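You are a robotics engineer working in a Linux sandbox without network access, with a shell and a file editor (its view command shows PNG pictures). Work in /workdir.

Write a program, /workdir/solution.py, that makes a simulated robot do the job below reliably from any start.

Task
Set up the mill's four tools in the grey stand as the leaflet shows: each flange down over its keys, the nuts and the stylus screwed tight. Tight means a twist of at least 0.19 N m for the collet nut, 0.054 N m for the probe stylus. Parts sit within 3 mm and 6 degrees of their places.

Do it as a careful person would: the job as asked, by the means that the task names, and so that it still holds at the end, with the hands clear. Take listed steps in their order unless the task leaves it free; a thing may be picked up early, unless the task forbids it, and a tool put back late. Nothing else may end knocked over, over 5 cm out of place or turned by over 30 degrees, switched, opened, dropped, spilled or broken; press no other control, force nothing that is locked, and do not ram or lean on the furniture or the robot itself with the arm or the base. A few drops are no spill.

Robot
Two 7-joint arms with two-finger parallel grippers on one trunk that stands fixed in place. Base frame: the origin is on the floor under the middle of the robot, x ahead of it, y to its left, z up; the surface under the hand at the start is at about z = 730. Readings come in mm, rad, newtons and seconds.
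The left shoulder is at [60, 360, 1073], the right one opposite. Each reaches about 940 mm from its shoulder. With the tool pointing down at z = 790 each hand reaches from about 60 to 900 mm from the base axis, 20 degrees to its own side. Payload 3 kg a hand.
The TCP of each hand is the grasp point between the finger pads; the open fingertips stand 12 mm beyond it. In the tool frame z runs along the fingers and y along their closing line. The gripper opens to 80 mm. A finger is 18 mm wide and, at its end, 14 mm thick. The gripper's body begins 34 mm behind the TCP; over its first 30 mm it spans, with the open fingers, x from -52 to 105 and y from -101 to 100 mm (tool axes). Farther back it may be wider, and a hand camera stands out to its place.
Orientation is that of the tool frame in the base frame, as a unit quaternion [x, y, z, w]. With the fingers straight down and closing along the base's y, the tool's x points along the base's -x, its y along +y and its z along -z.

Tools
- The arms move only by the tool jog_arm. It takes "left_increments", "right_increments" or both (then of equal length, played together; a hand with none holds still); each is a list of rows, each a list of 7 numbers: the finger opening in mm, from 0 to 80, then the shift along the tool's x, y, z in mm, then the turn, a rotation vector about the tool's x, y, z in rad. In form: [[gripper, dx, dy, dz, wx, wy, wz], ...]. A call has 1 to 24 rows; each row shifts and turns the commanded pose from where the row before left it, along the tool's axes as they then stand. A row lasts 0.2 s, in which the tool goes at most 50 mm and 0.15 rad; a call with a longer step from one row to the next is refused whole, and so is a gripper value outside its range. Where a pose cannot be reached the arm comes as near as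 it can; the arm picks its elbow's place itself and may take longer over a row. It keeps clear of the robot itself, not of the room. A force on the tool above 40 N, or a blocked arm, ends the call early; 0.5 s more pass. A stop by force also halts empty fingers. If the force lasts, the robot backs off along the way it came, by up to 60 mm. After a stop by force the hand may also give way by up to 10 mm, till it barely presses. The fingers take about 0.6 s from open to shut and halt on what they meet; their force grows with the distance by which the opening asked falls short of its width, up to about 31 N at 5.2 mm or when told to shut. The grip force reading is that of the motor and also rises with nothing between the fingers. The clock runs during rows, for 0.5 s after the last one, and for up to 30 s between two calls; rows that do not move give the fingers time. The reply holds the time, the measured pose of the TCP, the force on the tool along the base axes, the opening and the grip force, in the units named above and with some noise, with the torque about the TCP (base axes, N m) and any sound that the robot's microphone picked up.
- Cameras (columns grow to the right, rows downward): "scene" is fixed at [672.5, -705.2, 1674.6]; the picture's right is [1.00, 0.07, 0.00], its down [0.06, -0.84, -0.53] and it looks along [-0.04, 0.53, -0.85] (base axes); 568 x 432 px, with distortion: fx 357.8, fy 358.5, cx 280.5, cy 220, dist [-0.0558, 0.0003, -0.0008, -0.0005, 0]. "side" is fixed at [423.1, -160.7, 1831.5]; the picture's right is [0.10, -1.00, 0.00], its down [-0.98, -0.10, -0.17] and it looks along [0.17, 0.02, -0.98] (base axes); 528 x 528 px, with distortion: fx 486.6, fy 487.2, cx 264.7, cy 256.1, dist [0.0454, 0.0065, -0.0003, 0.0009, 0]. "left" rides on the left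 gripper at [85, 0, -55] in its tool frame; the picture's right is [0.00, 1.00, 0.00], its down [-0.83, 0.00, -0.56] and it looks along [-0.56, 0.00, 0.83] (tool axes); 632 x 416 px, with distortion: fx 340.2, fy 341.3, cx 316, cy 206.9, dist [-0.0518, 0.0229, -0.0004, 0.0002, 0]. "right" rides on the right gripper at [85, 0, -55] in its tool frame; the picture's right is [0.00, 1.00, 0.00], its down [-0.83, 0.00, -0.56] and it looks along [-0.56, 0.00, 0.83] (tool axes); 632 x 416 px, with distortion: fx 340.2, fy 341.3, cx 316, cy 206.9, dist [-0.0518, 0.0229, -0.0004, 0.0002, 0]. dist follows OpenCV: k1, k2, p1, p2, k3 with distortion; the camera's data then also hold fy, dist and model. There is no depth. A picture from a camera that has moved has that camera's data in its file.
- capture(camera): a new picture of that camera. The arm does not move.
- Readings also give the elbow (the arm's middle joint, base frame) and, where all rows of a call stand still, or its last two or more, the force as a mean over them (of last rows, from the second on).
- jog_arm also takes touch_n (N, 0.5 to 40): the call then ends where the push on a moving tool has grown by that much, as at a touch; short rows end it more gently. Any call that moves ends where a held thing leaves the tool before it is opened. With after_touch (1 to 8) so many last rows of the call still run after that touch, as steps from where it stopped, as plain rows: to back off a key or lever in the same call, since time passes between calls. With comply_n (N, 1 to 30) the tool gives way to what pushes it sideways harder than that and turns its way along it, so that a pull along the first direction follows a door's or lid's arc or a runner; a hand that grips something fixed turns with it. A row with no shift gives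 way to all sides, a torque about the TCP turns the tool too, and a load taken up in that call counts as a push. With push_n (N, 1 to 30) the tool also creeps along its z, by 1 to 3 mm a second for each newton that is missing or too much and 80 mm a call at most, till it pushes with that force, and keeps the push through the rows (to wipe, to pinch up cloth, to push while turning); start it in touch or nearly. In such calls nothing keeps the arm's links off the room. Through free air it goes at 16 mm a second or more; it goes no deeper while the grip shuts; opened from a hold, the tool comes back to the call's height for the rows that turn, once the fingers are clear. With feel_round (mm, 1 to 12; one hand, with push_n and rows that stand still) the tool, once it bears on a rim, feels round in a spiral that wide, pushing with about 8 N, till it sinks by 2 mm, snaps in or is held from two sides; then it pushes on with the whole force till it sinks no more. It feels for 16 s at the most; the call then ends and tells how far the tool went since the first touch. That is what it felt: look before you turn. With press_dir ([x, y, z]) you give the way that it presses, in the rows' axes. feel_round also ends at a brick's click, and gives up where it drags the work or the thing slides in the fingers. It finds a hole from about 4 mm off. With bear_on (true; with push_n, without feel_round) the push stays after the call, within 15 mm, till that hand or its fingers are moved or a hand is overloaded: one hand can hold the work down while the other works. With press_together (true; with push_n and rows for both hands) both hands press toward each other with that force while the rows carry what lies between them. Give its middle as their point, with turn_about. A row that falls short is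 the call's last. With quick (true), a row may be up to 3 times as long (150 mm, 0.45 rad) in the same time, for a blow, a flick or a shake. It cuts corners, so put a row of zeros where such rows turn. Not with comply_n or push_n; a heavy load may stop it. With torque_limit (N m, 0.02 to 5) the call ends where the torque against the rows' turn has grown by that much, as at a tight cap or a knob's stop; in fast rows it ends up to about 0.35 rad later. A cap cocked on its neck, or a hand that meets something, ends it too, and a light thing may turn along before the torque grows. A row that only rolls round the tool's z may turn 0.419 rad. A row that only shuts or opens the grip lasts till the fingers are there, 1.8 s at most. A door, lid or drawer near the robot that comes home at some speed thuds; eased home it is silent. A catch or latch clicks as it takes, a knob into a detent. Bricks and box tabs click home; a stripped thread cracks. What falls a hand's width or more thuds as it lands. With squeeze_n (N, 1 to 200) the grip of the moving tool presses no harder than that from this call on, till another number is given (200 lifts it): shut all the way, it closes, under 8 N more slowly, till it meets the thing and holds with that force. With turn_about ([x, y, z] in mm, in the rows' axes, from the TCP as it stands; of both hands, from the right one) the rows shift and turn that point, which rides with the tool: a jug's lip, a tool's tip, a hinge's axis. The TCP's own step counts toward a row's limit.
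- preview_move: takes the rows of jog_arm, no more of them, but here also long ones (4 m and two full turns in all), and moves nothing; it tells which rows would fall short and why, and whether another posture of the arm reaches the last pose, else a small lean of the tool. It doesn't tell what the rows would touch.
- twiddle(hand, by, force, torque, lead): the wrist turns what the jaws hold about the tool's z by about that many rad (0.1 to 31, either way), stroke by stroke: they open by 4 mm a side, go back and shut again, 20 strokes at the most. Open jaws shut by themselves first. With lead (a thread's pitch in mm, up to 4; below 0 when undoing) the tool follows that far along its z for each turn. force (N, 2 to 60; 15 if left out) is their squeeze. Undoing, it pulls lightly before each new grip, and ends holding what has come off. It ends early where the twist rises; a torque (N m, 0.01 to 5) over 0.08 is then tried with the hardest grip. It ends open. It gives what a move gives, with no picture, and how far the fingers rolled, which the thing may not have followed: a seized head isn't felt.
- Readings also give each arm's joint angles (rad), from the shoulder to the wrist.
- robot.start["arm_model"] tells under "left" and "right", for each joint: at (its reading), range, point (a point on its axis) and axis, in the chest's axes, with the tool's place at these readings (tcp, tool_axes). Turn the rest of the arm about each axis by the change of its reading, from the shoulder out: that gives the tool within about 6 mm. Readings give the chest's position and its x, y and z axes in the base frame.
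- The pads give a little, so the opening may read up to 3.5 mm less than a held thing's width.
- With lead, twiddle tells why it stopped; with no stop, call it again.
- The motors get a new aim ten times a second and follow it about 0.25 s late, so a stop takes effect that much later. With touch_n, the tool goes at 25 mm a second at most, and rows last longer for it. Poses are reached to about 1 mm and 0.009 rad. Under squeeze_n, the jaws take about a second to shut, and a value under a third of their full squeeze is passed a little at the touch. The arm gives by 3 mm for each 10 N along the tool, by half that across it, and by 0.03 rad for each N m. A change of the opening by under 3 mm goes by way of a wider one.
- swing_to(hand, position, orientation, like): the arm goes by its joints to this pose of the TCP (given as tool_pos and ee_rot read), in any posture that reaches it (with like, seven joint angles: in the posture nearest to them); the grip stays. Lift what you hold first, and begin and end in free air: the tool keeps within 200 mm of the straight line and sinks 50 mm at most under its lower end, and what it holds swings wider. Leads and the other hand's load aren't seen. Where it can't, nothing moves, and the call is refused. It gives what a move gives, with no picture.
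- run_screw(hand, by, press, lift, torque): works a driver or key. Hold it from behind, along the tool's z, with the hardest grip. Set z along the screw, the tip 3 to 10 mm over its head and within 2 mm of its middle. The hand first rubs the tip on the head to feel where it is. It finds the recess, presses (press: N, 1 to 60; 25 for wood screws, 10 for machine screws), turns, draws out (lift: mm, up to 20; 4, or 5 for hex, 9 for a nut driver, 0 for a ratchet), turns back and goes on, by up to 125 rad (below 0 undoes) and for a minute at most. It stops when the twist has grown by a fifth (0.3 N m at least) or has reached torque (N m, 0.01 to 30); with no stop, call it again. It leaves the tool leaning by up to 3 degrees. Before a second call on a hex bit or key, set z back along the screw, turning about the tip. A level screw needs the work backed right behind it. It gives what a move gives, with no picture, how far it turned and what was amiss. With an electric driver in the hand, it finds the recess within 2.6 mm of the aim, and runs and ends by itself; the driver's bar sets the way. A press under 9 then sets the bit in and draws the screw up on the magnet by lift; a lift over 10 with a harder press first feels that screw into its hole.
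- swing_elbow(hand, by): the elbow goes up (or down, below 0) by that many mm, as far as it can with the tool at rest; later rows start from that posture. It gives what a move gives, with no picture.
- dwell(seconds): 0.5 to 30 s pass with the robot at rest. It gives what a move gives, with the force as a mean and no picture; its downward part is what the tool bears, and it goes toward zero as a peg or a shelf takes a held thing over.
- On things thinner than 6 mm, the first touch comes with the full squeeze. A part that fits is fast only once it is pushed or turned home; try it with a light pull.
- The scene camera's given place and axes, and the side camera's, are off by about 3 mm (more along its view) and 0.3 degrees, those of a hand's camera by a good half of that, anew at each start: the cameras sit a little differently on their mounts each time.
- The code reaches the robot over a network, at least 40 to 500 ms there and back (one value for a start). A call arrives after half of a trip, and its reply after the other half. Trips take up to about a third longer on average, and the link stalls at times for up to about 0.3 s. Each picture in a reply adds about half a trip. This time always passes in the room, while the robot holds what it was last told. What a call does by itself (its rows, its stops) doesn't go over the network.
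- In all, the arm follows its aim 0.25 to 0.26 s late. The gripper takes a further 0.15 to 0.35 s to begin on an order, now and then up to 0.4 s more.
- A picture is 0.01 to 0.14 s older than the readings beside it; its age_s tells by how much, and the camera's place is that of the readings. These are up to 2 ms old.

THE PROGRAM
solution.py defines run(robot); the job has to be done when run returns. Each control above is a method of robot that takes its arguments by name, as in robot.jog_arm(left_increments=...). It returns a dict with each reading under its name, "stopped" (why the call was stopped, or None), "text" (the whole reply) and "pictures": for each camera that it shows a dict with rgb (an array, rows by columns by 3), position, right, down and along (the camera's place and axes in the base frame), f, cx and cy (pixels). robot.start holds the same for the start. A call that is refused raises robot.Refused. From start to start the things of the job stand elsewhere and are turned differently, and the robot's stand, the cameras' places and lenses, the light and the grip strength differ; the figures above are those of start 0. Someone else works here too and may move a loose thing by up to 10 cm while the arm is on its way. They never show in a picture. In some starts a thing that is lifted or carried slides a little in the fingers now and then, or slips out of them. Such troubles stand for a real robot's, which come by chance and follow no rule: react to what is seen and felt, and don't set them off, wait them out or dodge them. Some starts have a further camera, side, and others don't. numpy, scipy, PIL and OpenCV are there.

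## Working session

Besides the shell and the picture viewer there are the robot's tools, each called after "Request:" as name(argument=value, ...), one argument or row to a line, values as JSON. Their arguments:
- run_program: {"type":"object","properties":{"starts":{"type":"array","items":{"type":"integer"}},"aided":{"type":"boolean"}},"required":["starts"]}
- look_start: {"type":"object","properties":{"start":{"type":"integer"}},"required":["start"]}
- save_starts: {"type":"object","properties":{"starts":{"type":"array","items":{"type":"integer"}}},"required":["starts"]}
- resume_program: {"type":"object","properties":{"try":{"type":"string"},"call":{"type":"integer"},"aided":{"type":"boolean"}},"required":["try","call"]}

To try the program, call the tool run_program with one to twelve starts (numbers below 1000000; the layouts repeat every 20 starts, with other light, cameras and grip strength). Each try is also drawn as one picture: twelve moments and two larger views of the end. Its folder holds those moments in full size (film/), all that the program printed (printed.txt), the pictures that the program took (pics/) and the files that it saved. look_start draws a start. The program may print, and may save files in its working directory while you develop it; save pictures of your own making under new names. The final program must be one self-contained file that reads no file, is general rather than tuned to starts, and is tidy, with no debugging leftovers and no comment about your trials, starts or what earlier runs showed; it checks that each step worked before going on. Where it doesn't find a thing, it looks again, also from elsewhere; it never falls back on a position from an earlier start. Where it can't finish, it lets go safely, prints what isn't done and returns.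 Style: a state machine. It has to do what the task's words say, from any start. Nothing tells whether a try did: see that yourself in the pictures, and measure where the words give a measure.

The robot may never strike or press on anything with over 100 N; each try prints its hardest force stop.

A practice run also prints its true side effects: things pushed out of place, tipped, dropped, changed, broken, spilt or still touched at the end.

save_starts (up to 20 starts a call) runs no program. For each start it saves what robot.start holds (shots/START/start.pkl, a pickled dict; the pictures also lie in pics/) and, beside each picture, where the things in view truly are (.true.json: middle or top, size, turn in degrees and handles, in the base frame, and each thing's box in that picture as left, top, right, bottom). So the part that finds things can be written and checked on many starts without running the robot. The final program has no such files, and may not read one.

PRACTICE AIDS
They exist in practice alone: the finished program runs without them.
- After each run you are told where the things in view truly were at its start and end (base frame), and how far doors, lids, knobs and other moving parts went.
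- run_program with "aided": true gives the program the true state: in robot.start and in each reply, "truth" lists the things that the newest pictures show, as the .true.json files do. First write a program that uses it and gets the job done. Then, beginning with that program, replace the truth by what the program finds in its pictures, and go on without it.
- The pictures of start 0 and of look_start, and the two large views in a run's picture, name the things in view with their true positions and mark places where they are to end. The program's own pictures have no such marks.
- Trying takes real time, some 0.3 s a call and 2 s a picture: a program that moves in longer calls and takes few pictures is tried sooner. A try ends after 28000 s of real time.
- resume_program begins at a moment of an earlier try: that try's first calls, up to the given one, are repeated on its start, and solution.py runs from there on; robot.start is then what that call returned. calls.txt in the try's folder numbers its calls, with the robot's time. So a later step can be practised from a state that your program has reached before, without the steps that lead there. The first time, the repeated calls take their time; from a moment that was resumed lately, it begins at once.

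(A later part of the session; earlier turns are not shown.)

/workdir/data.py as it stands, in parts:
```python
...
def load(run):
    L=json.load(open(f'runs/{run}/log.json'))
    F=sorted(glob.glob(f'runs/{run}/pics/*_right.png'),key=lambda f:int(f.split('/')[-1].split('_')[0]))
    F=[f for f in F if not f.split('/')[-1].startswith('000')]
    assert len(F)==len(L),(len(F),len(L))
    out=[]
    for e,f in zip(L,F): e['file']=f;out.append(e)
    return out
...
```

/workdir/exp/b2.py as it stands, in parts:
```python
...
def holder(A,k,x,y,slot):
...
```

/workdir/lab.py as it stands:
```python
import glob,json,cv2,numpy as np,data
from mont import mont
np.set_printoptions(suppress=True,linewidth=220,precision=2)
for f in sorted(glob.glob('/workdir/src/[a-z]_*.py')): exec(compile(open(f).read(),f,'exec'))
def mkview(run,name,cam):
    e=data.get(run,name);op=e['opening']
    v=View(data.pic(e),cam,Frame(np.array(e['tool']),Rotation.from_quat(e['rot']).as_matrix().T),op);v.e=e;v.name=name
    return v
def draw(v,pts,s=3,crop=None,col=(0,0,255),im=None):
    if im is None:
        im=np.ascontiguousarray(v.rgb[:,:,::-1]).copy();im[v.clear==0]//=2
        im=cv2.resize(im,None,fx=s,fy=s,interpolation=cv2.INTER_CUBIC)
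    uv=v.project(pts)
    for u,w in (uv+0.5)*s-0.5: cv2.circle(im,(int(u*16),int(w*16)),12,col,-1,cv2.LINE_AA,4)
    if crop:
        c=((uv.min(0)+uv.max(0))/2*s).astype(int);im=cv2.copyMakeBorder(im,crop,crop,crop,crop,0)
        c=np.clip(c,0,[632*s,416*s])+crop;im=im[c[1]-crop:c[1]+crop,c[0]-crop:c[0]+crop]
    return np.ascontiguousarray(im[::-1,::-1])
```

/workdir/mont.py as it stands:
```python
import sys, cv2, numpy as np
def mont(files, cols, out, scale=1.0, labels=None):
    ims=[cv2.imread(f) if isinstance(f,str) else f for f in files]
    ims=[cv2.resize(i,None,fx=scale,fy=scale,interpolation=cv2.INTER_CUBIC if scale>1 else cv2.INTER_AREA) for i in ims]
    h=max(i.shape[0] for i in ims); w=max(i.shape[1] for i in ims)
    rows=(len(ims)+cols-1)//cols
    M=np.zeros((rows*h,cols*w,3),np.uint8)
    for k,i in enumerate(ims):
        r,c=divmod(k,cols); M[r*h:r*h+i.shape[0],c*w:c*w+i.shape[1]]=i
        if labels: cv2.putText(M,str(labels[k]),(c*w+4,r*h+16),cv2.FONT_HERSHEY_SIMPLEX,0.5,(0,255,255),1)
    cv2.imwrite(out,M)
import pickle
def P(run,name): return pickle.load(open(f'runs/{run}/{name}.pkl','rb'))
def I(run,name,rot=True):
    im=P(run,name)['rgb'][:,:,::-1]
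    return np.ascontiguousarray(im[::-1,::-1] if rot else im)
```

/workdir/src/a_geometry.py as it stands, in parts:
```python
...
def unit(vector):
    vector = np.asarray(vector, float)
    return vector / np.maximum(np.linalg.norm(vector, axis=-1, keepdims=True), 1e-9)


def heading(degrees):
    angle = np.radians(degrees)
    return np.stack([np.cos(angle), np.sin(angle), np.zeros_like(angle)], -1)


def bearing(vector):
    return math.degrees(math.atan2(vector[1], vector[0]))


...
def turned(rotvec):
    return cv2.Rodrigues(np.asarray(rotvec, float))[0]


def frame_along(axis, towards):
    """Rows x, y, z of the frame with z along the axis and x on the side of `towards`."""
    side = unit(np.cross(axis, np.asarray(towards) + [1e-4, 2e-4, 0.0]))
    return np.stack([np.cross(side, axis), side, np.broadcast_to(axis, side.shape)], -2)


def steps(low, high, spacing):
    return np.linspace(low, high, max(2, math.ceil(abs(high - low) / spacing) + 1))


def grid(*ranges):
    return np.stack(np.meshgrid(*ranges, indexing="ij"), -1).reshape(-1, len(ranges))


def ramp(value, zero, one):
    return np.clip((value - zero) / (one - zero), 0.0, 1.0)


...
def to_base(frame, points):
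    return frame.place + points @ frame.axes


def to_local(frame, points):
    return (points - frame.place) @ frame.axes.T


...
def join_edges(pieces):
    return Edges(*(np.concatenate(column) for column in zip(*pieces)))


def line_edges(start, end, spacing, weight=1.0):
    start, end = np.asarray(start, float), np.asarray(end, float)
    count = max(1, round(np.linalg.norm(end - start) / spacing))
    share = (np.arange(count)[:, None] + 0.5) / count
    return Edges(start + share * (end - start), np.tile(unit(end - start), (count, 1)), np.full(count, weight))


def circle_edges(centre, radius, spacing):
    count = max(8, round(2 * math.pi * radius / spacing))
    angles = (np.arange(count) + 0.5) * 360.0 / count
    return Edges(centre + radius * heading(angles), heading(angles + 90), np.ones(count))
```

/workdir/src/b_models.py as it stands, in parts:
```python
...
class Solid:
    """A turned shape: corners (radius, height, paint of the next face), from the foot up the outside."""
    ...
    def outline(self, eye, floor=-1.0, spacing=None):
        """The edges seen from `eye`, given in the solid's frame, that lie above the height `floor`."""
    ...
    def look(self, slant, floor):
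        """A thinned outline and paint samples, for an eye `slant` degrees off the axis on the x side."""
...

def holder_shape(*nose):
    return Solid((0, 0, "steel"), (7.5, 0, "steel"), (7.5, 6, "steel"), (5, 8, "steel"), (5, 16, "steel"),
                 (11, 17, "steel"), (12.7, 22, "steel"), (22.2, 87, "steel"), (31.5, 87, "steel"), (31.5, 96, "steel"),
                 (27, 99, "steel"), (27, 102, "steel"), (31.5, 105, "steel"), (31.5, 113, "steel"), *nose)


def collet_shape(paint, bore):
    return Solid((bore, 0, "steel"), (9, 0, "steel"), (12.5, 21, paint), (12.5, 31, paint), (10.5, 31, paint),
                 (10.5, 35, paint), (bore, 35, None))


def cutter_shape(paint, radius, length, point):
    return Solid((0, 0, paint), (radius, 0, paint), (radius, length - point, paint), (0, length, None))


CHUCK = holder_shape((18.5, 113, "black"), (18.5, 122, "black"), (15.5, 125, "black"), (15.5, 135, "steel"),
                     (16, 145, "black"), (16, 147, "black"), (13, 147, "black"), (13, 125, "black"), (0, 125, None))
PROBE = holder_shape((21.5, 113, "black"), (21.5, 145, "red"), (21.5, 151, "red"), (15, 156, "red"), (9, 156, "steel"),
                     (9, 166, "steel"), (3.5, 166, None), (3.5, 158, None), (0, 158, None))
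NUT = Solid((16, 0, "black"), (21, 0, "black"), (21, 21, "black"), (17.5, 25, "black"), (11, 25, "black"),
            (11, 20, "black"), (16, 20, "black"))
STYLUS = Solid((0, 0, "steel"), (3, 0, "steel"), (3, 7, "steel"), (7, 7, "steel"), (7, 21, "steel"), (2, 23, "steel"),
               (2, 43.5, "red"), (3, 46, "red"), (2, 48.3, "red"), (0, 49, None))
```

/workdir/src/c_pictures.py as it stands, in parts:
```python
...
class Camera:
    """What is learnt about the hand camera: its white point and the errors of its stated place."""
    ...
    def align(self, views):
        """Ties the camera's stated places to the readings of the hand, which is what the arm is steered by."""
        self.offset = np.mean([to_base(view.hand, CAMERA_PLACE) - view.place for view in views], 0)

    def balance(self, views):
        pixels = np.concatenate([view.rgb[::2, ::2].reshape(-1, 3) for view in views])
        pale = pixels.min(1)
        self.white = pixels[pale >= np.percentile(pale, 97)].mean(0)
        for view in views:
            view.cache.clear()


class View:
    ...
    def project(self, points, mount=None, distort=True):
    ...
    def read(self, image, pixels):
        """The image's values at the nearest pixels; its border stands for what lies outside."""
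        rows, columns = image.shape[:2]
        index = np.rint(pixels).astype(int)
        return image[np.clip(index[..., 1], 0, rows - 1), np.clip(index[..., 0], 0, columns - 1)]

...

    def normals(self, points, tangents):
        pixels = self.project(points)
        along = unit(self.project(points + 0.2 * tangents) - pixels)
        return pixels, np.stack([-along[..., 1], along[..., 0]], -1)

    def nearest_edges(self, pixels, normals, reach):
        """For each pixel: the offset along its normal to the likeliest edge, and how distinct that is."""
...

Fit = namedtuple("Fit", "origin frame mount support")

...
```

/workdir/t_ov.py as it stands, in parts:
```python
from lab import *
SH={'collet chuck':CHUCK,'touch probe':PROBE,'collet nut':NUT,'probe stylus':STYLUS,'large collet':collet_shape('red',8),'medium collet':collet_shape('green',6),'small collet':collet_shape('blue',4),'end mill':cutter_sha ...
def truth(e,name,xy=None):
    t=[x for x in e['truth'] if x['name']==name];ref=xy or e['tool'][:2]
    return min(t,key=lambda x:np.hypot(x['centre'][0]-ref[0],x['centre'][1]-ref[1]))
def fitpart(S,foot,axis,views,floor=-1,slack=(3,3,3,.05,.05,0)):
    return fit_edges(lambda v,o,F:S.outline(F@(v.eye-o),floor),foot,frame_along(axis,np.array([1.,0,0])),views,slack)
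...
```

```bash
cd /workdir && python t_stand3.py fix "[47.9,171.8,22.7,82,6,24,33,7.7,-0.4,-0.4]" && cat > t_prof.py <<'E'
from t_ov import *
import pickle,sys
cams=pickle.load(open('cams.pkl','rb'))
def camof(r):
    c=Camera();c.white,c.offset,c.mount=cams[r];return c
def outline_tag(S,eye,floor):
    e=S.outline(eye,floor);rh=np.c_[np.hypot(e.points[:,0],e.points[:,1]),e.points[:,2]]
    W=np.zeros((len(rh),len(S.corners)))
    for i,p in enumerate(rh):
        t=np.clip(((p-S.corners)*S.sides).sum(1)/np.maximum((S.sides**2).sum(1),1e-9),0,1);d=np.linalg.norm(S.corners+t[:,None]*S.sides-p,axis=1);k=d.argmin()
        W[i,k]+=1-t[k];W[i,(k+1)%len(S.corners)]+=t[k]
    return e,W
def learn(S,sets,iters=(3,2.5,2,1.5,1.5),prior=1.0):
    # sets: (views,foot,floor,slack)
    c0=S.corners.copy();paints=S.paints;feet=[s[1].copy() for s in sets]
    for reach in iters:
        H=np.eye(c0.size)/prior**2*20;g=H@(S.corners-c0).ravel();sup=[];cnt=np.zeros(len(c0))
        for i,(views,foot,floor,slack) in enumerate(sets):
            f=fitpart(S,feet[i],UP,views,floor,slack);feet[i]=f.origin;sup.append(f.support)
            for v in views:
                e,W=outline_tag(S,f.frame@(v.eye-f.origin),floor);p=f.origin+e.points@f.frame
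                uv,n=v.normals(p,e.tangents@f.frame);use=v.read(v.clear,uv)>0
                if not use.any(): continue
                o,d=v.nearest_edges(uv[use],n[use],reach)
                dr=((v.project(p+0.1*unit(e.points*[1,1,0])@f.frame)-uv)*n).sum(1)[use]*10;dh=((v.project(p+0.1*f.frame[2])-uv)*n).sum(1)[use]*10
                J=np.stack([W[use]*dr[:,None],W[use]*dh[:,None]],-1).reshape(use.sum(),-1);w=d*e.weights[use]/(1+(o/(0.4*reach))**2)
                H+=J.T@(J*w[:,None]);g-=J.T@(w*o);cnt+=W[use].T@w
        c=S.corners-np.linalg.solve(H,g).reshape(-1,2);c[c0[:,0]==0,0]=0
        S=Solid(*[(a,b,p) for (a,b),p in zip(c,paints)])
    print(' support',np.mean(sup).round(2),'feet-truth',np.mean([a-s[1] for a,s in zip(feet,sets)],0),np.std([a-s[1] for a,s in zip(feet,sets)],0))
    print(' ',[(round(a,1),round(b,1),p,int(n)) for (a,b),p,n in zip(S.corners.tolist(),paints,cnt)])
    return S
def inst(r,names,name,floor,xy=None,slack=(2,2,0,0,0,0)):
    cam=camof(r)
    try: V=[mkview(r,n,cam) for n in names]
    except IndexError: return []
    t=truth(V[-1].e,name,xy);return [(V,np.r_[t['centre'][:2],t['foot_top_z'][0]],floor,slack)]
if __name__=='__main__':
  R=['011_start%d'%i for i in (1,2,4,5,7)]
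  for name,spec in [('collet chuck',[(['R0','R1','H0_pre'],87,None),(['R0','R1','H2_pre'],87,None)]),('touch probe',[(['R0','R1','H3_pre'],87,None)]),('large collet',[(['T0','T1','K0_pre'],8,None)]),('small collet',[(['T0','T1','K2_pre'],8,None)]),('collet nut',[(['T0','T1','N0_pre'],-1,None)]),('probe stylus',[(['T0','T1','Y_pre'],6,None)]),('end mill',[(['T0','T1','M0_pre'],20,None)]),('chamfer mill',[(['T0','T1','M1_pre'],20,None)]),('twist drill',[(['T0','T1','M2_pre'],20,None)])]:
    print(name);learn(SH[name],sum([inst(r,n,name,fl,xy) for r in R for n,fl,xy in spec],[]))
E
time python t_prof.py
```

```text
011_start1 [ 669.89 -189.99  822.    -90.01] [-0.27 -0.16  3.11] [ 3.4  -4.11 -1.88]  mad [0.14 0.39 0.44 0.13 0.26 0.32]
011_start2 [ 669.95 -189.59  822.    -89.96] [ 1.09 -1.19  4.63] [ 2.14 -3.93 -1.18]  mad [0.13 0.26 0.4  0.15 0.29 0.35]
011_start3 [ 670.31 -189.8   822.    -89.97] [ 0.26 -0.52  1.  ] [-1.53  0.34 -3.28]  mad [0.13 0.19 0.55 0.19 0.24 0.23]
011_start4 [ 669.94 -189.94  822.    -89.97] [ 0.48 -1.31  2.33] [-0.03 -1.67  2.88]  mad [0.1  0.35 0.55 0.29 0.2  0.22]
011_start5 [ 669.81 -189.59  822.    -89.95] [ 0.8  -0.46  3.2 ] [5.36 0.05 0.32]  mad [0.14 0.33 0.47 0.18 0.34 0.3 ]
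011_start7 [ 670.05 -189.85  822.    -90.  ] [-0.04 -1.5  -0.1 ] [ 2.24 -0.26 -1.24]  mad [0.17 0.29 0.43 0.21 0.23 0.27]
[47.9, 171.8, 22.7, 82.0, 6.0, 24.0, 33.0, 7.7, -0.4, -0.4]
collet chuck
 support 0.81 feet-truth [-0.2  -0.05  0.  ] [0.18 0.17 0.  ]
  [(0.0, 0.0, 'steel', 0), (7.5, 0.0, 'steel', 0), (7.5, 6.0, 'steel', 0), (5.0, 8.0, 'steel', 0), (5.0, 16.0, 'steel', 0), (11.0, 17.0, 'steel', 0), (12.7, 22.0, 'steel', 0), (22.2, 87.0, 'steel', 0), (31.1, 87.3, 'steel', 244), (31.4, 95.8, 'steel', 134), (27.0, 99.0, 'steel', 0), (27.0, 102.0, 'steel', 0), (31.1, 104.5, 'steel', 224), (30.4, 112.5, 'steel', 373), (18.8, 112.8, 'black', 221), (18.7, 122.2, 'black', 155), (15.6, 125.0, 'black', 61), (16.2, 134.8, 'steel', 175), (15.7, 144.8, 'black', 238), (15.6, 145.2, 'black', 224), (12.8, 146.3, 'black', 193), (13.0, 125.0, 'black', 3), (0.0, 125.0, None, 0)]
touch probe
 support 0.81 feet-truth [-0.29 -0.    0.  ] [0.19 0.17 0.  ]
  [(0.0, 0.0, 'steel', 0), (7.5, 0.0, 'steel', 0), (7.5, 6.0, 'steel', 0), (5.0, 8.0, 'steel', 0), (5.0, 16.0, 'steel', 0), (11.0, 17.0, 'steel', 0), (12.7, 22.0, 'steel', 0), (22.2, 87.0, 'steel', 0), (31.1, 87.2, 'steel', 133), (31.6, 95.9, 'steel', 64), (27.0, 99.0, 'steel', 0), (27.0, 102.0, 'steel', 0), (31.4, 104.7, 'steel', 139), (30.9, 112.6, 'steel', 93), (21.7, 112.6, 'black', 136), (21.6, 144.8, 'red', 127), (21.7, 150.9, 'red', 148), (15.0, 156.0, 'red', 0), (9.0, 156.1, 'steel', 42), (8.8, 165.4, 'steel', 49), (3.6, 165.2, None, 58), (3.4, 158.0, None, 2), (0.0, 158.0, None, 0)]
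large collet
 support 0.77 feet-truth [0.2  0.09 0.  ] [0.24 0.1  0.  ]
  [(8.0, 0.0, 'steel', 0), (9.3, -0.0, 'steel', 15), (12.1, 21.2, 'red', 262), (12.3, 30.2, 'red', 357), (10.4, 31.0, 'red', 63), (10.3, 34.3, 'red', 212), (8.3, 34.7, None, 186)]
small collet
 support 0.8 feet-truth [ 0.04 -0.03  0.  ] [0.26 0.14 0.  ]
  [(4.0, 0.0, 'steel', 0), (9.3, -0.0, 'steel', 16), (12.2, 21.3, 'blue', 218), (12.2, 30.2, 'blue', 229), (10.6, 31.0, 'blue', 70), (10.3, 34.3, 'blue', 152), (4.6, 34.3, None, 116)]
collet nut
 support 0.86 feet-truth [ 0.11 -0.25  0.  ] [0.14 0.18 0.  ]
  [(16.2, 0.1, 'black', 32), (21.0, 0.5, 'black', 382), (20.8, 21.1, 'black', 423), (17.9, 24.4, 'black', 211), (11.4, 24.4, 'black', 213), (10.5, 19.3, 'black', 124), (16.0, 20.0, 'black', 0)]
probe stylus
 support 0.76 feet-truth [-0.3   0.29  0.  ] [0.2  0.09 0.  ]
  [(0.0, 0.0, 'steel', 0), (3.0, 0.0, 'steel', 0), (3.0, 7.0, 'steel', 0), (7.2, 6.9, 'steel', 144), (6.8, 21.5, 'steel', 196), (1.8, 22.9, 'steel', 88), (2.1, 43.4, 'red', 120), (2.8, 45.7, 'red', 83), (1.5, 47.9, 'red', 20), (0.0, 49.0, None, 0)]
end mill
 support 0.81 feet-truth [-0.14 -0.09  0.  ] [0.14 0.23 0.  ]
  [(0.0, 0.0, 'gold', 0), (7.9, -0.0, 'gold', 154), (7.6, 73.3, 'gold', 335), (0.0, 74.0, None, 0)]
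chamfer mill
 support 0.79 feet-truth [ 0.   -0.02  0.  ] [0.19 0.21 0.  ]
  [(0.0, 0.0, 'black', 0), (6.0, -0.0, 'black', 102), (5.5, 64.1, 'black', 277), (0.0, 69.9, None, 3)]
twist drill
 support 0.78 feet-truth [0.03 0.21 0.  ] [0.12 0.15 0.  ]
  [(0.0, 0.0, 'steel', 0), (4.1, 0.0, 'steel', 150), (3.7, 77.2, 'steel', 304), (0.0, 80.0, None, 0)]
real	0m17.586s
user	0m16.553s
sys	0m0.177s
```

```bash
cd /workdir && cat > t_rect.py <<'E'
from t_prof import *
from geo import ortho
r='011_start7';cam=camof(r)
def orth(v,z,x0,x1,y0,y1,s=4):
    g=grid(np.arange(x1,x0,-1/s),np.arange(y1,y0,-1/s),[z]);uv=v.project(g).astype(np.float32).reshape(int((x1-x0)*s),-1,2)
    im=cv2.remap(np.ascontiguousarray(v.rgb[:,:,::-1]),uv[...,0],uv[...,1],cv2.INTER_CUBIC)
    for x in range(x0,x1,20): im[(x1-x)*s-1,::4]=(255,255,0);cv2.putText(im,'%d'%x,(0,(x1-x)*s),0,0.4,(0,0,255),1)
    for y in range(y0,y1,20): im[::4,(y1-y)*s-1]=(255,255,0);cv2.putText(im,'%d'%y,((y1-y)*s,10),0,0.4,(0,0,255),1)
    return im
mont([orth(mkview(r,'S0',cam),754,500,720,-620,-340,3),orth(mkview(r,'S2',cam),822,500,720,-20,260,3),orth(mkview(r,'S0',cam),734,500,740,-620,-340,3),orth(mkview(r,'S2',cam),734,500,740,-40,260,3)],2,'v/a.png')
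E
python t_rect.py
```

```text
(no output)
```

View /workdir/v/a.png

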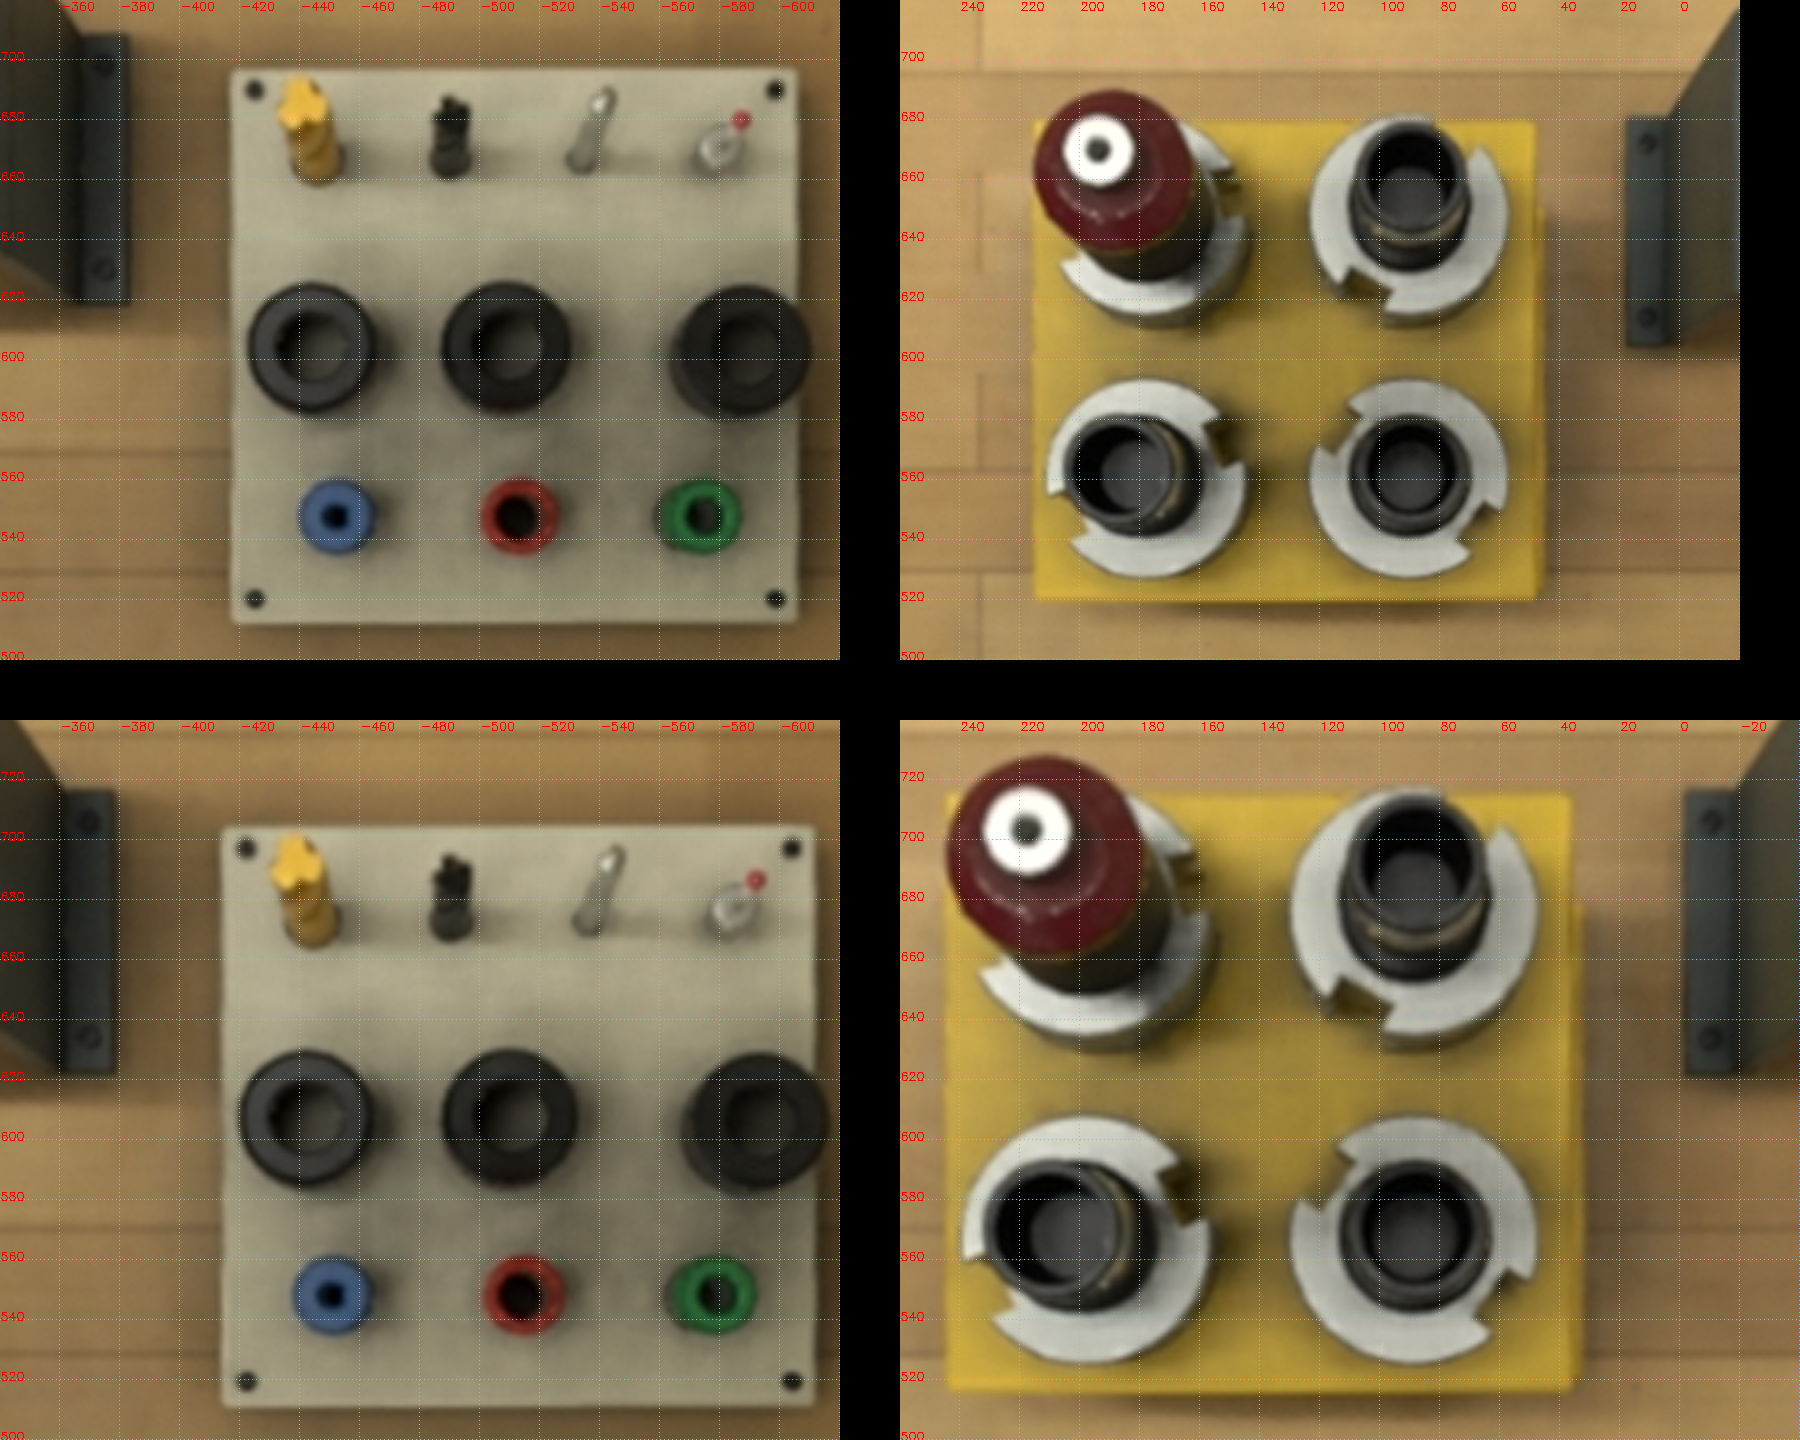

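```bash
cd /workdir && python - <<'E'
s=open('src/b_models.py').read()
i=s.index('def holder_shape')
s=s[:i]+'''def holder_shape(*nose):
    return Solid((0, 0, "steel"), (7.5, 0, "steel"), (7.5, 6, "steel"), (5, 8, "steel"), (5, 16, "steel"),
                 (11, 17, "steel"), (12.7, 22, "steel"), (22.2, 87, "steel"), (31.2, 87, "steel"), (31.4, 96, "steel"),
                 (27, 99, "steel"), (27, 102, "steel"), (31.3, 104.6, "steel"), (30.8, 112.6, "steel"), *nose)


def collet_shape(paint, bore):
    return Solid((bore, 0, "steel"), (9.2, 0, "steel"), (12.2, 21.4, paint), (12.3, 30.3, paint), (10.5, 30.5, paint),
                 (10.3, 34.5, paint), (bore + 0.4, 34.5, None))


def cutter_shape(paint, radius, length, point):
    return Solid((0, 0, paint), (radius, 0, paint), (radius, 0.5 * length, paint),
                 (radius - 0.4, length - point, paint), (0, length, None))


CHUCK = holder_shape((18.7, 112.7, "black"), (18.7, 122, "black"), (15.6, 125, "black"), (16, 135, "steel"),
                     (15.8, 144.5, "black"), (15.2, 146.3, "black"), (13, 146.4, "black"), (13, 125, "black"),
                     (0, 125, None))
PROBE = holder_shape((21.6, 112.7, "black"), (21.6, 145, "red"), (21.6, 151, "red"), (15, 156, "red"), (9, 156, "steel"),
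                     (8.8, 165.5, "steel"), (3.6, 165.5, None), (3.5, 158, None), (0, 158, None))
NUT = Solid((16, 0.2, "black"), (21, 0.3, "black"), (20.8, 21, "black"), (18, 24.5, "black"), (11.4, 24.5, "black"),
            (11, 20, "black"), (16, 20, "black"))
STYLUS = Solid((0, 0, "steel"), (3, 0, "steel"), (3, 7, "steel"), (7, 7, "steel"), (6.9, 21.5, "steel"),
               (2, 23, "steel"), (2, 43.4, "red"), (2.9, 45.7, "red"), (1.7, 48, "red"), (0, 48.7, None))


# ---------------------------------------------------------------- the fixtures

class Fixture:
    """A flat-topped thing bolted to the bench. Its frame lies in the middle of its top, x along its length."""

    def __init__(self, paint, half_length, half_width, height):
        self.paint, self.half, self.height = paint, np.array([half_length, half_width]), height
        self.frame = None

    def corners(self, extra=0.0):
        return to_base(self.frame, np.c_[(self.half + extra) * [[1, 1], [1, -1], [-1, -1], [-1, 1]], np.zeros(4)])

    def covers(self, points):
        return (np.abs(to_local(self.frame, points)[..., :2]) < self.half).all(-1)

    def outline(self, view, frame):
        eye, pieces = to_local(frame, view.eye), []
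        for k in (0, 1):
            for sign in (-1, 1):
                middle, along = sign * (self.half[k] - 0.2) * np.eye(3)[k], (self.half[1 - k] - 10) * np.eye(3)[1 - k]
                pieces.append(line_edges(middle - along - 0.4 * UP, middle + along - 0.4 * UP, 6,
                                         float(sign * eye[k] < self.half[k] - 18)))
        return join_edges(pieces)


class Stand(Fixture):
    POCKETS = np.array([-123.0, -41.0, 41.0, 123.0])[:, None] * [1, 0, 0]
    KEYS = np.concatenate([POCKETS + [side, 0, 7.7] for side in (-28.5, 28.5)])
    LABELS = ("red", "green", "blue")

    def __init__(self):
        super().__init__("slate", 172, 48, 92)

    def pocket(self, number):
        return to_base(self.frame, self.POCKETS[number])

    def outline(self, view, frame):
        eye, pieces = to_local(frame, view.eye), [super().outline(view, frame)]
        for pocket in self.POCKETS[1:3]:
            rim = circle_edges(pocket - 0.4 * UP, 22.7, 4)
            outward = unit(rim.points - pocket)
            pieces.append(rim._replace(weights=1.0 * (outward @ unit(eye - pocket) > 0.15) * (abs(outward[:, 1]) > 0.55)))
        for key in self.KEYS:
            for k, half in enumerate((4.5, 6.0)):
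                for sign in (-1, 1):
                    middle, along = key + sign * half * np.eye(3)[k], 3.5 * np.eye(3)[1 - k]
                    pieces.append(line_edges(middle - along, middle + along, 3.5, float(sign * (eye - key)[k] < 0)))
        return join_edges(pieces)

    def label_score(self, views):
        """How well the coloured labels show on the front of the first three pockets."""
        patch = grid(steps(-10, 10, 4), [-49.0], steps(-18, -6, 4))
        return max(np.mean([view.paint(paint, to_base(self.frame, pocket + patch))
                            for paint, pocket in zip(self.LABELS, self.POCKETS)]) for view in views)
'''
open('src/b_models.py','w').write(s)
s=open('src/c_pictures.py').read()
i=s.index('Fit = namedtuple')
s=s[:i]+'''Fit = namedtuple("Fit", "frame mount support")


def fit_edges(outline, frame, views, slack, mount_slack=0.0, reaches=(4, 2.5, 2, 1.5, 1.5)):
    """Moves a rigid model until its edges lie on those of the pictures.

    outline(view, frame) gives the visible edges in the model's own frame. slack is how far each of the three
    shifts and three turns (in that frame) may be off, 0 for not at all; mount_slack likewise for the camera.
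    """
    slack = np.r_[slack, np.broadcast_to(mount_slack, 6)]
    free = np.flatnonzero(slack)
    mount = views[0].camera.mount

    def placed(state):
        return Fit(Frame(to_base(frame, state[:3]), turned(state[3:6]).T @ frame.axes), mount + state[6:], 0.0)

    def misses(state, matches):
        now = placed(state)
        return np.concatenate([((view.project(to_base(now.frame, points), now.mount) - goals) * normals).sum(1)
                               for view, points, goals, normals, _, _ in matches])

    state, support = np.zeros(12), 0.0
    for reach in reaches:
        now, matches = placed(state), []
        for view in views:
            edges = outline(view, now.frame)
            pixels, normals = view.normals(to_base(now.frame, edges.points), edges.tangents @ now.frame.axes, now.mount)
            use = (view.read(view.clear, pixels) > 0) & (edges.weights > 0)
            if use.any():
                offset, distinct = view.nearest_edges(pixels[use], normals[use], reach)
                matches.append((view, edges.points[use], pixels[use] + offset[:, None] * normals[use], normals[use],
                                distinct, edges.weights[use]))
        if not matches:
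            break
        distinct, weights = (np.concatenate([match[k] for match in matches]) for k in (4, 5))
        miss = misses(state, matches)
        slopes = np.stack([(misses(state + 1e-4 * np.eye(12)[k], matches) - miss) / 1e-4 for k in free], 1)
        for _ in range(6):
            trust = distinct * weights / (1 + (miss / (0.3 * reach)) ** 2)
            step = -np.linalg.solve(slopes.T @ (slopes * trust[:, None]) + np.diag(slack[free] ** -2.0),
                                    slopes.T @ (trust * miss) + state[free] / slack[free] ** 2)
            state[free] += step
            miss = miss + slopes @ step
        support = float(np.average(ramp(distinct, 0, 0.4) * ramp(np.abs(miss), 1.3, 0.7), weights=weights))
    return placed(state)._replace(support=support)
'''
s=s.replace('''    def normals(self, points, tangents):
        pixels = self.project(points)
        along = unit(self.project(points + 0.2 * tangents) - pixels)''','''    def normals(self, points, tangents, mount=None):
        pixels = self.project(points, mount)
        along = unit(self.project(points + 0.2 * tangents, mount) - pixels)''')
open('src/c_pictures.py','w').write(s)
E
cat > src/d_finding.py <<'E'


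# ---------------------------------------------------------------- finding things

AREA = ((250.0, 1050.0), (-950.0, 550.0))


def plan_view(views, paint, height, cell):
    """The paint as it would lie at that height, seen from above; rows run along x, columns along y."""
    xs, ys = (np.arange(*span, cell) for span in AREA)
    points = grid(xs, ys, [height])
    total = sum(view.paint(paint, points) for view in views)
    count = sum(view.read(view.clear, view.project(points)) for view in views)
    return (total / np.maximum(count, 1)).reshape(len(xs), len(ys)).astype(np.float32)


def find_fixture(fixture, views, bench):
    """Looks for a patch of the fixture's paint and size, and fits its outline. True if it is there."""
    cell, top = 4.0, bench + fixture.height
    painted = plan_view(views, fixture.paint, top, cell)
    brass = plan_view(views, "gold", top + 8, cell) if isinstance(fixture, Stand) else None
    offsets = cell * np.arange(-50, 51)
    best = (-np.inf, None)
    for yaw in range(0, 180, 3):
        axes = frame_along(UP, heading(yaw))
        local = (grid(offsets, offsets, [0.0]) @ axes.T).reshape(len(offsets), len(offsets), 3)[..., :2]
        beyond = (np.abs(local) - fixture.half).max(-1)
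        inside, outside = (beyond < 0) & (beyond > -14), (beyond > 0) & (beyond < 14)
        score = cv2.filter2D(painted, -1, inside / inside.sum() - outside / outside.sum())
        if brass is not None:
            keys = (np.abs(local[..., None, :] - Stand.KEYS[:, :2]).max(-1) < 5).any(-1)
            score += 0.5 * cv2.filter2D(brass, -1, keys / keys.sum())
        spot = np.unravel_index(score.argmax(), score.shape)
        if score[spot] > best[0]:
            best = score[spot], Frame(np.r_[np.array(AREA)[:, 0] + cell * np.array(spot), top], axes)
    fit = fit_edges(fixture.outline, best[1], views, (5, 5, 0, 0, 0, 0.05), reaches=(7, 5, 3, 2, 2))
    if best[0] > 0.3 and fit.support > 0.4:
        fixture.frame = fit.frame
    return fixture.frame is not None


def likeness(solid, centres, axes, views, floor, blur):
    """How much the pictures look like the solid at each of these poses, from 0 to about 1."""
    axes = np.broadcast_to(axes, centres.shape)
    feet = centres - axes * solid.length / 2
    total, shown = np.zeros(len(centres)), np.zeros(len(centres))
    for view in views:
        towards = unit(view.eye - centres)
        frames = frame_along(axes, towards)
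        slants = 6 * np.rint(np.degrees(np.arccos(np.clip((axes * towards).sum(1), -1, 1))) / 6).astype(int)
        slants[view.read(view.clear, view.project(centres + axes * floor / 2)) == 0] = -1
        for slant in np.unique(slants[slants >= 0]):
            these = slants == slant
            points, tangents, patches = solid.look(slant, floor)
            if not len(points):
                continue
            pixels, normals = view.normals(feet[these, None] + points @ frames[these], tangents @ frames[these])
            grain, clear = view.read(view.grain(blur), pixels), view.read(view.clear, pixels)
            nx, ny = normals[..., 0], normals[..., 1]
            edges = ((grain[..., 0] * (nx * nx - ny * ny) + grain[..., 1] * 2 * nx * ny) * clear).mean(1)
            paint = np.average([view.paint(name, feet[these, None] + spots @ frames[these]).mean(1)
                                for name, (spots, _) in patches.items()],
                               0, [weight for _, weight in patches.values()])
            total[these] += edges * (0.25 + 0.75 * paint)
            shown[these] += clear.mean(1)
    return total / (shown + 0.1)


Sighting = namedtuple("Sighting", "score foot axis floor")


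def peaks(solid, centres, axes, scores, count):
    """The indices of the best poses that differ from each other."""
    axes, left, chosen = np.broadcast_to(axes, centres.shape), scores.copy(), []
    while len(chosen) < count and left.max() > 0.05:
        chosen.append(left.argmax())
        near = np.linalg.norm(centres - centres[chosen[-1]], axis=1) < max(6.0, 0.4 * solid.radius)
        left[near & (axes @ axes[chosen[-1]] > 0.95)] = 0
    return chosen


def polish(solid, foot, axis, floor, views, slack):
    """Fits one pose to the pictures' edges. slack is (sideways, lengthways, tilt)."""
    def outline(view, frame):
        return solid.outline(to_local(frame, view.eye), floor)

    sideways, lengthways, lean = slack
    frame = fit_edges(outline, Frame(foot, frame_along(axis, heading(0))), views,
                      (sideways, sideways, lengthways, lean, lean, 0)).frame
    axis = frame.axes[2]
    score = likeness(solid, (frame.place + axis * solid.length / 2)[None], axis, views, floor, 0.7)[0]
    return Sighting(float(score), frame.place, axis, floor)


def sightings(solid, centres, axes, floor, views, slack, count):
    """The best fits that start from the likeliest of the given poses, best first."""
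    if not len(centres):
        return []
    axes = np.broadcast_to(axes, centres.shape)
    scores = np.concatenate([likeness(solid, centres[k:k + 4000], axes[k:k + 4000], views, floor, 1.5)
                             for k in range(0, len(centres), 4000)])
    found = [polish(solid, centres[k] - axes[k] * solid.length / 2, axes[k], floor, views, slack)
             for k in peaks(solid, centres, axes, scores, count)]
    return sorted(found, key=lambda sighting: -sighting.score)


def slot_bearing(foot, views):
    """The direction of the two drive slots in the flange of an upright holder."""
    angles = np.arange(0.0, 180.0, 0.5)
    walls = join_edges([line_edges((sign * 23.5, side * 8, 112.6), (sign * 29.5, side * 8, 112.6), 1.0)
                        for sign in (-1, 1) for side in (-1, 1)])
    frames = frame_along(UP, heading(angles))
    score = np.zeros(len(angles))
    for view in views:
        points = foot + walls.points @ frames
        beside = (-np.sign(walls.points[:, 1:2]) * [0, 1.5, 0]) @ frames
        inside, outside = (view.paint("steel", points + sign * beside) for sign in (1, -1))
        pixels, normals = view.normals(points, walls.tangents @ frames)
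        grain = view.read(view.grain(0.7), pixels)
        nx, ny = normals[..., 0], normals[..., 1]
        edges = grain[..., 0] * (nx * nx - ny * ny) + grain[..., 1] * 2 * nx * ny
        score += (np.maximum(edges, 0) * np.maximum(outside - inside + 0.2, 0)).mean(1)
    return float(angles[ndimage.gaussian_filter1d(score, 3, mode="wrap").argmax()])
E
cat > t_find.py <<'E'
from lab import *
import time
SH={'collet chuck':CHUCK,'touch probe':PROBE,'collet nut':NUT,'probe stylus':STYLUS,'large collet':collet_shape('red',8),'medium collet':collet_shape('green',6),'small collet':collet_shape('blue',4),'end mill':cutter_shape('gold',8,74,0.5),'chamfer mill':cutter_shape('black',6,70,5.5),'twist drill':cutter_shape('steel',4,80,2.6)}
SINK={'collet chuck':87,'touch probe':87,'collet nut':0,'probe stylus':7,'large collet':8,'medium collet':8,'small collet':8,'end mill':20,'chamfer mill':20,'twist drill':20}
if __name__=='__main__':
  for r in ['011_start%d'%i for i in (1,2,3,4,5,7)]:
    t0=time.time()
    cam=Camera();V=[mkview(r,n,cam) for n in('S0','S1','S2')];cam.balance(V);cam.align(V)
    st,rack,tray=Stand(),Fixture('gold',84,80,92),Fixture('white',94,92,24)
    print(r,[(find_fixture(f,V,730),f.frame.place.round(1).tolist(),round(bearing(f.frame.axes[0]),1)) for f in(st,rack,tray)],round(time.time()-t0,1))
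    C=V+[mkview(r,n,cam) for n in('C0','C1','C2','C3')];cam.align(C)
    a=st.label_score(C);st.frame=Frame(st.frame.place,st.frame.axes*[[-1],[-1],[1]]);b=st.label_score(C)
    f=fit_edges(st.outline,st.frame,C,(5,5,0,0,0,.05),(3,3,3,.01,.01,.01),(8,6,4,3,2,2,1.5,1.5));cam.mount=f.mount
    print('  labels',round(a,2),round(b,2),'calib',f.frame.place,f.mount[:3],f.mount[3:]*1000,round(f.support,2))
    o=''
    for name,S in SH.items():
        fx=rack if SINK[name]==87 else tray
        c=to_base(fx.frame,grid(steps(-fx.half[0],fx.half[0],2.5),steps(-fx.half[1],fx.half[1],2.5),[S.length/2-SINK[name]]))
        F=sightings(S,c,UP,SINK[name]-1,V,(3,0,0),6)
        T=[x for e in V for x in e.e['truth'] if x['name']==name]
        o+='  '+name+': '+' '.join('%.2f(%.1f)'%(s.score,min(np.hypot(*(s.foot[:2]-x['centre'][:2])) for x in T)) for s in F[:5])+'\n'
        if SINK[name]==87:
            R=[mkview(r,n,cam) for n in('R0','R1')]
            o+='     slots '+str([(s.foot[:2].round().tolist(),slot_bearing(s.foot,V),slot_bearing(s.foot,R)) for s in F[:3 if 'chuck' in name else 1]])+'\n'
    print(o,round(time.time()-t0,1))
E
python t_find.py
```

```text
Traceback (most recent call last):
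  File "/workdir/t_find.py", line 1, in <module>
    from lab import *
  File "/workdir/lab.py", line 4, in <module>
    for f in sorted(glob.glob('/workdir/src/[a-z]_*.py')): exec(compile(open(f).read(),f,'exec'))
                                                           ~~~~^^^^^^^^^^^^^^^^^^^^^^^^^^^^^^^^^^
  File "/workdir/src/b_models.py", line 160, in <module>
    class Stand(Fixture):
  File "/workdir/src/b_models.py", line 162, in Stand
    KEYS = np.concatenate([POCKETS + [side, 0, 7.7] for side in (-28.5, 28.5)])
                           ^^^^^^^
NameError: name 'POCKETS' is not defined
```

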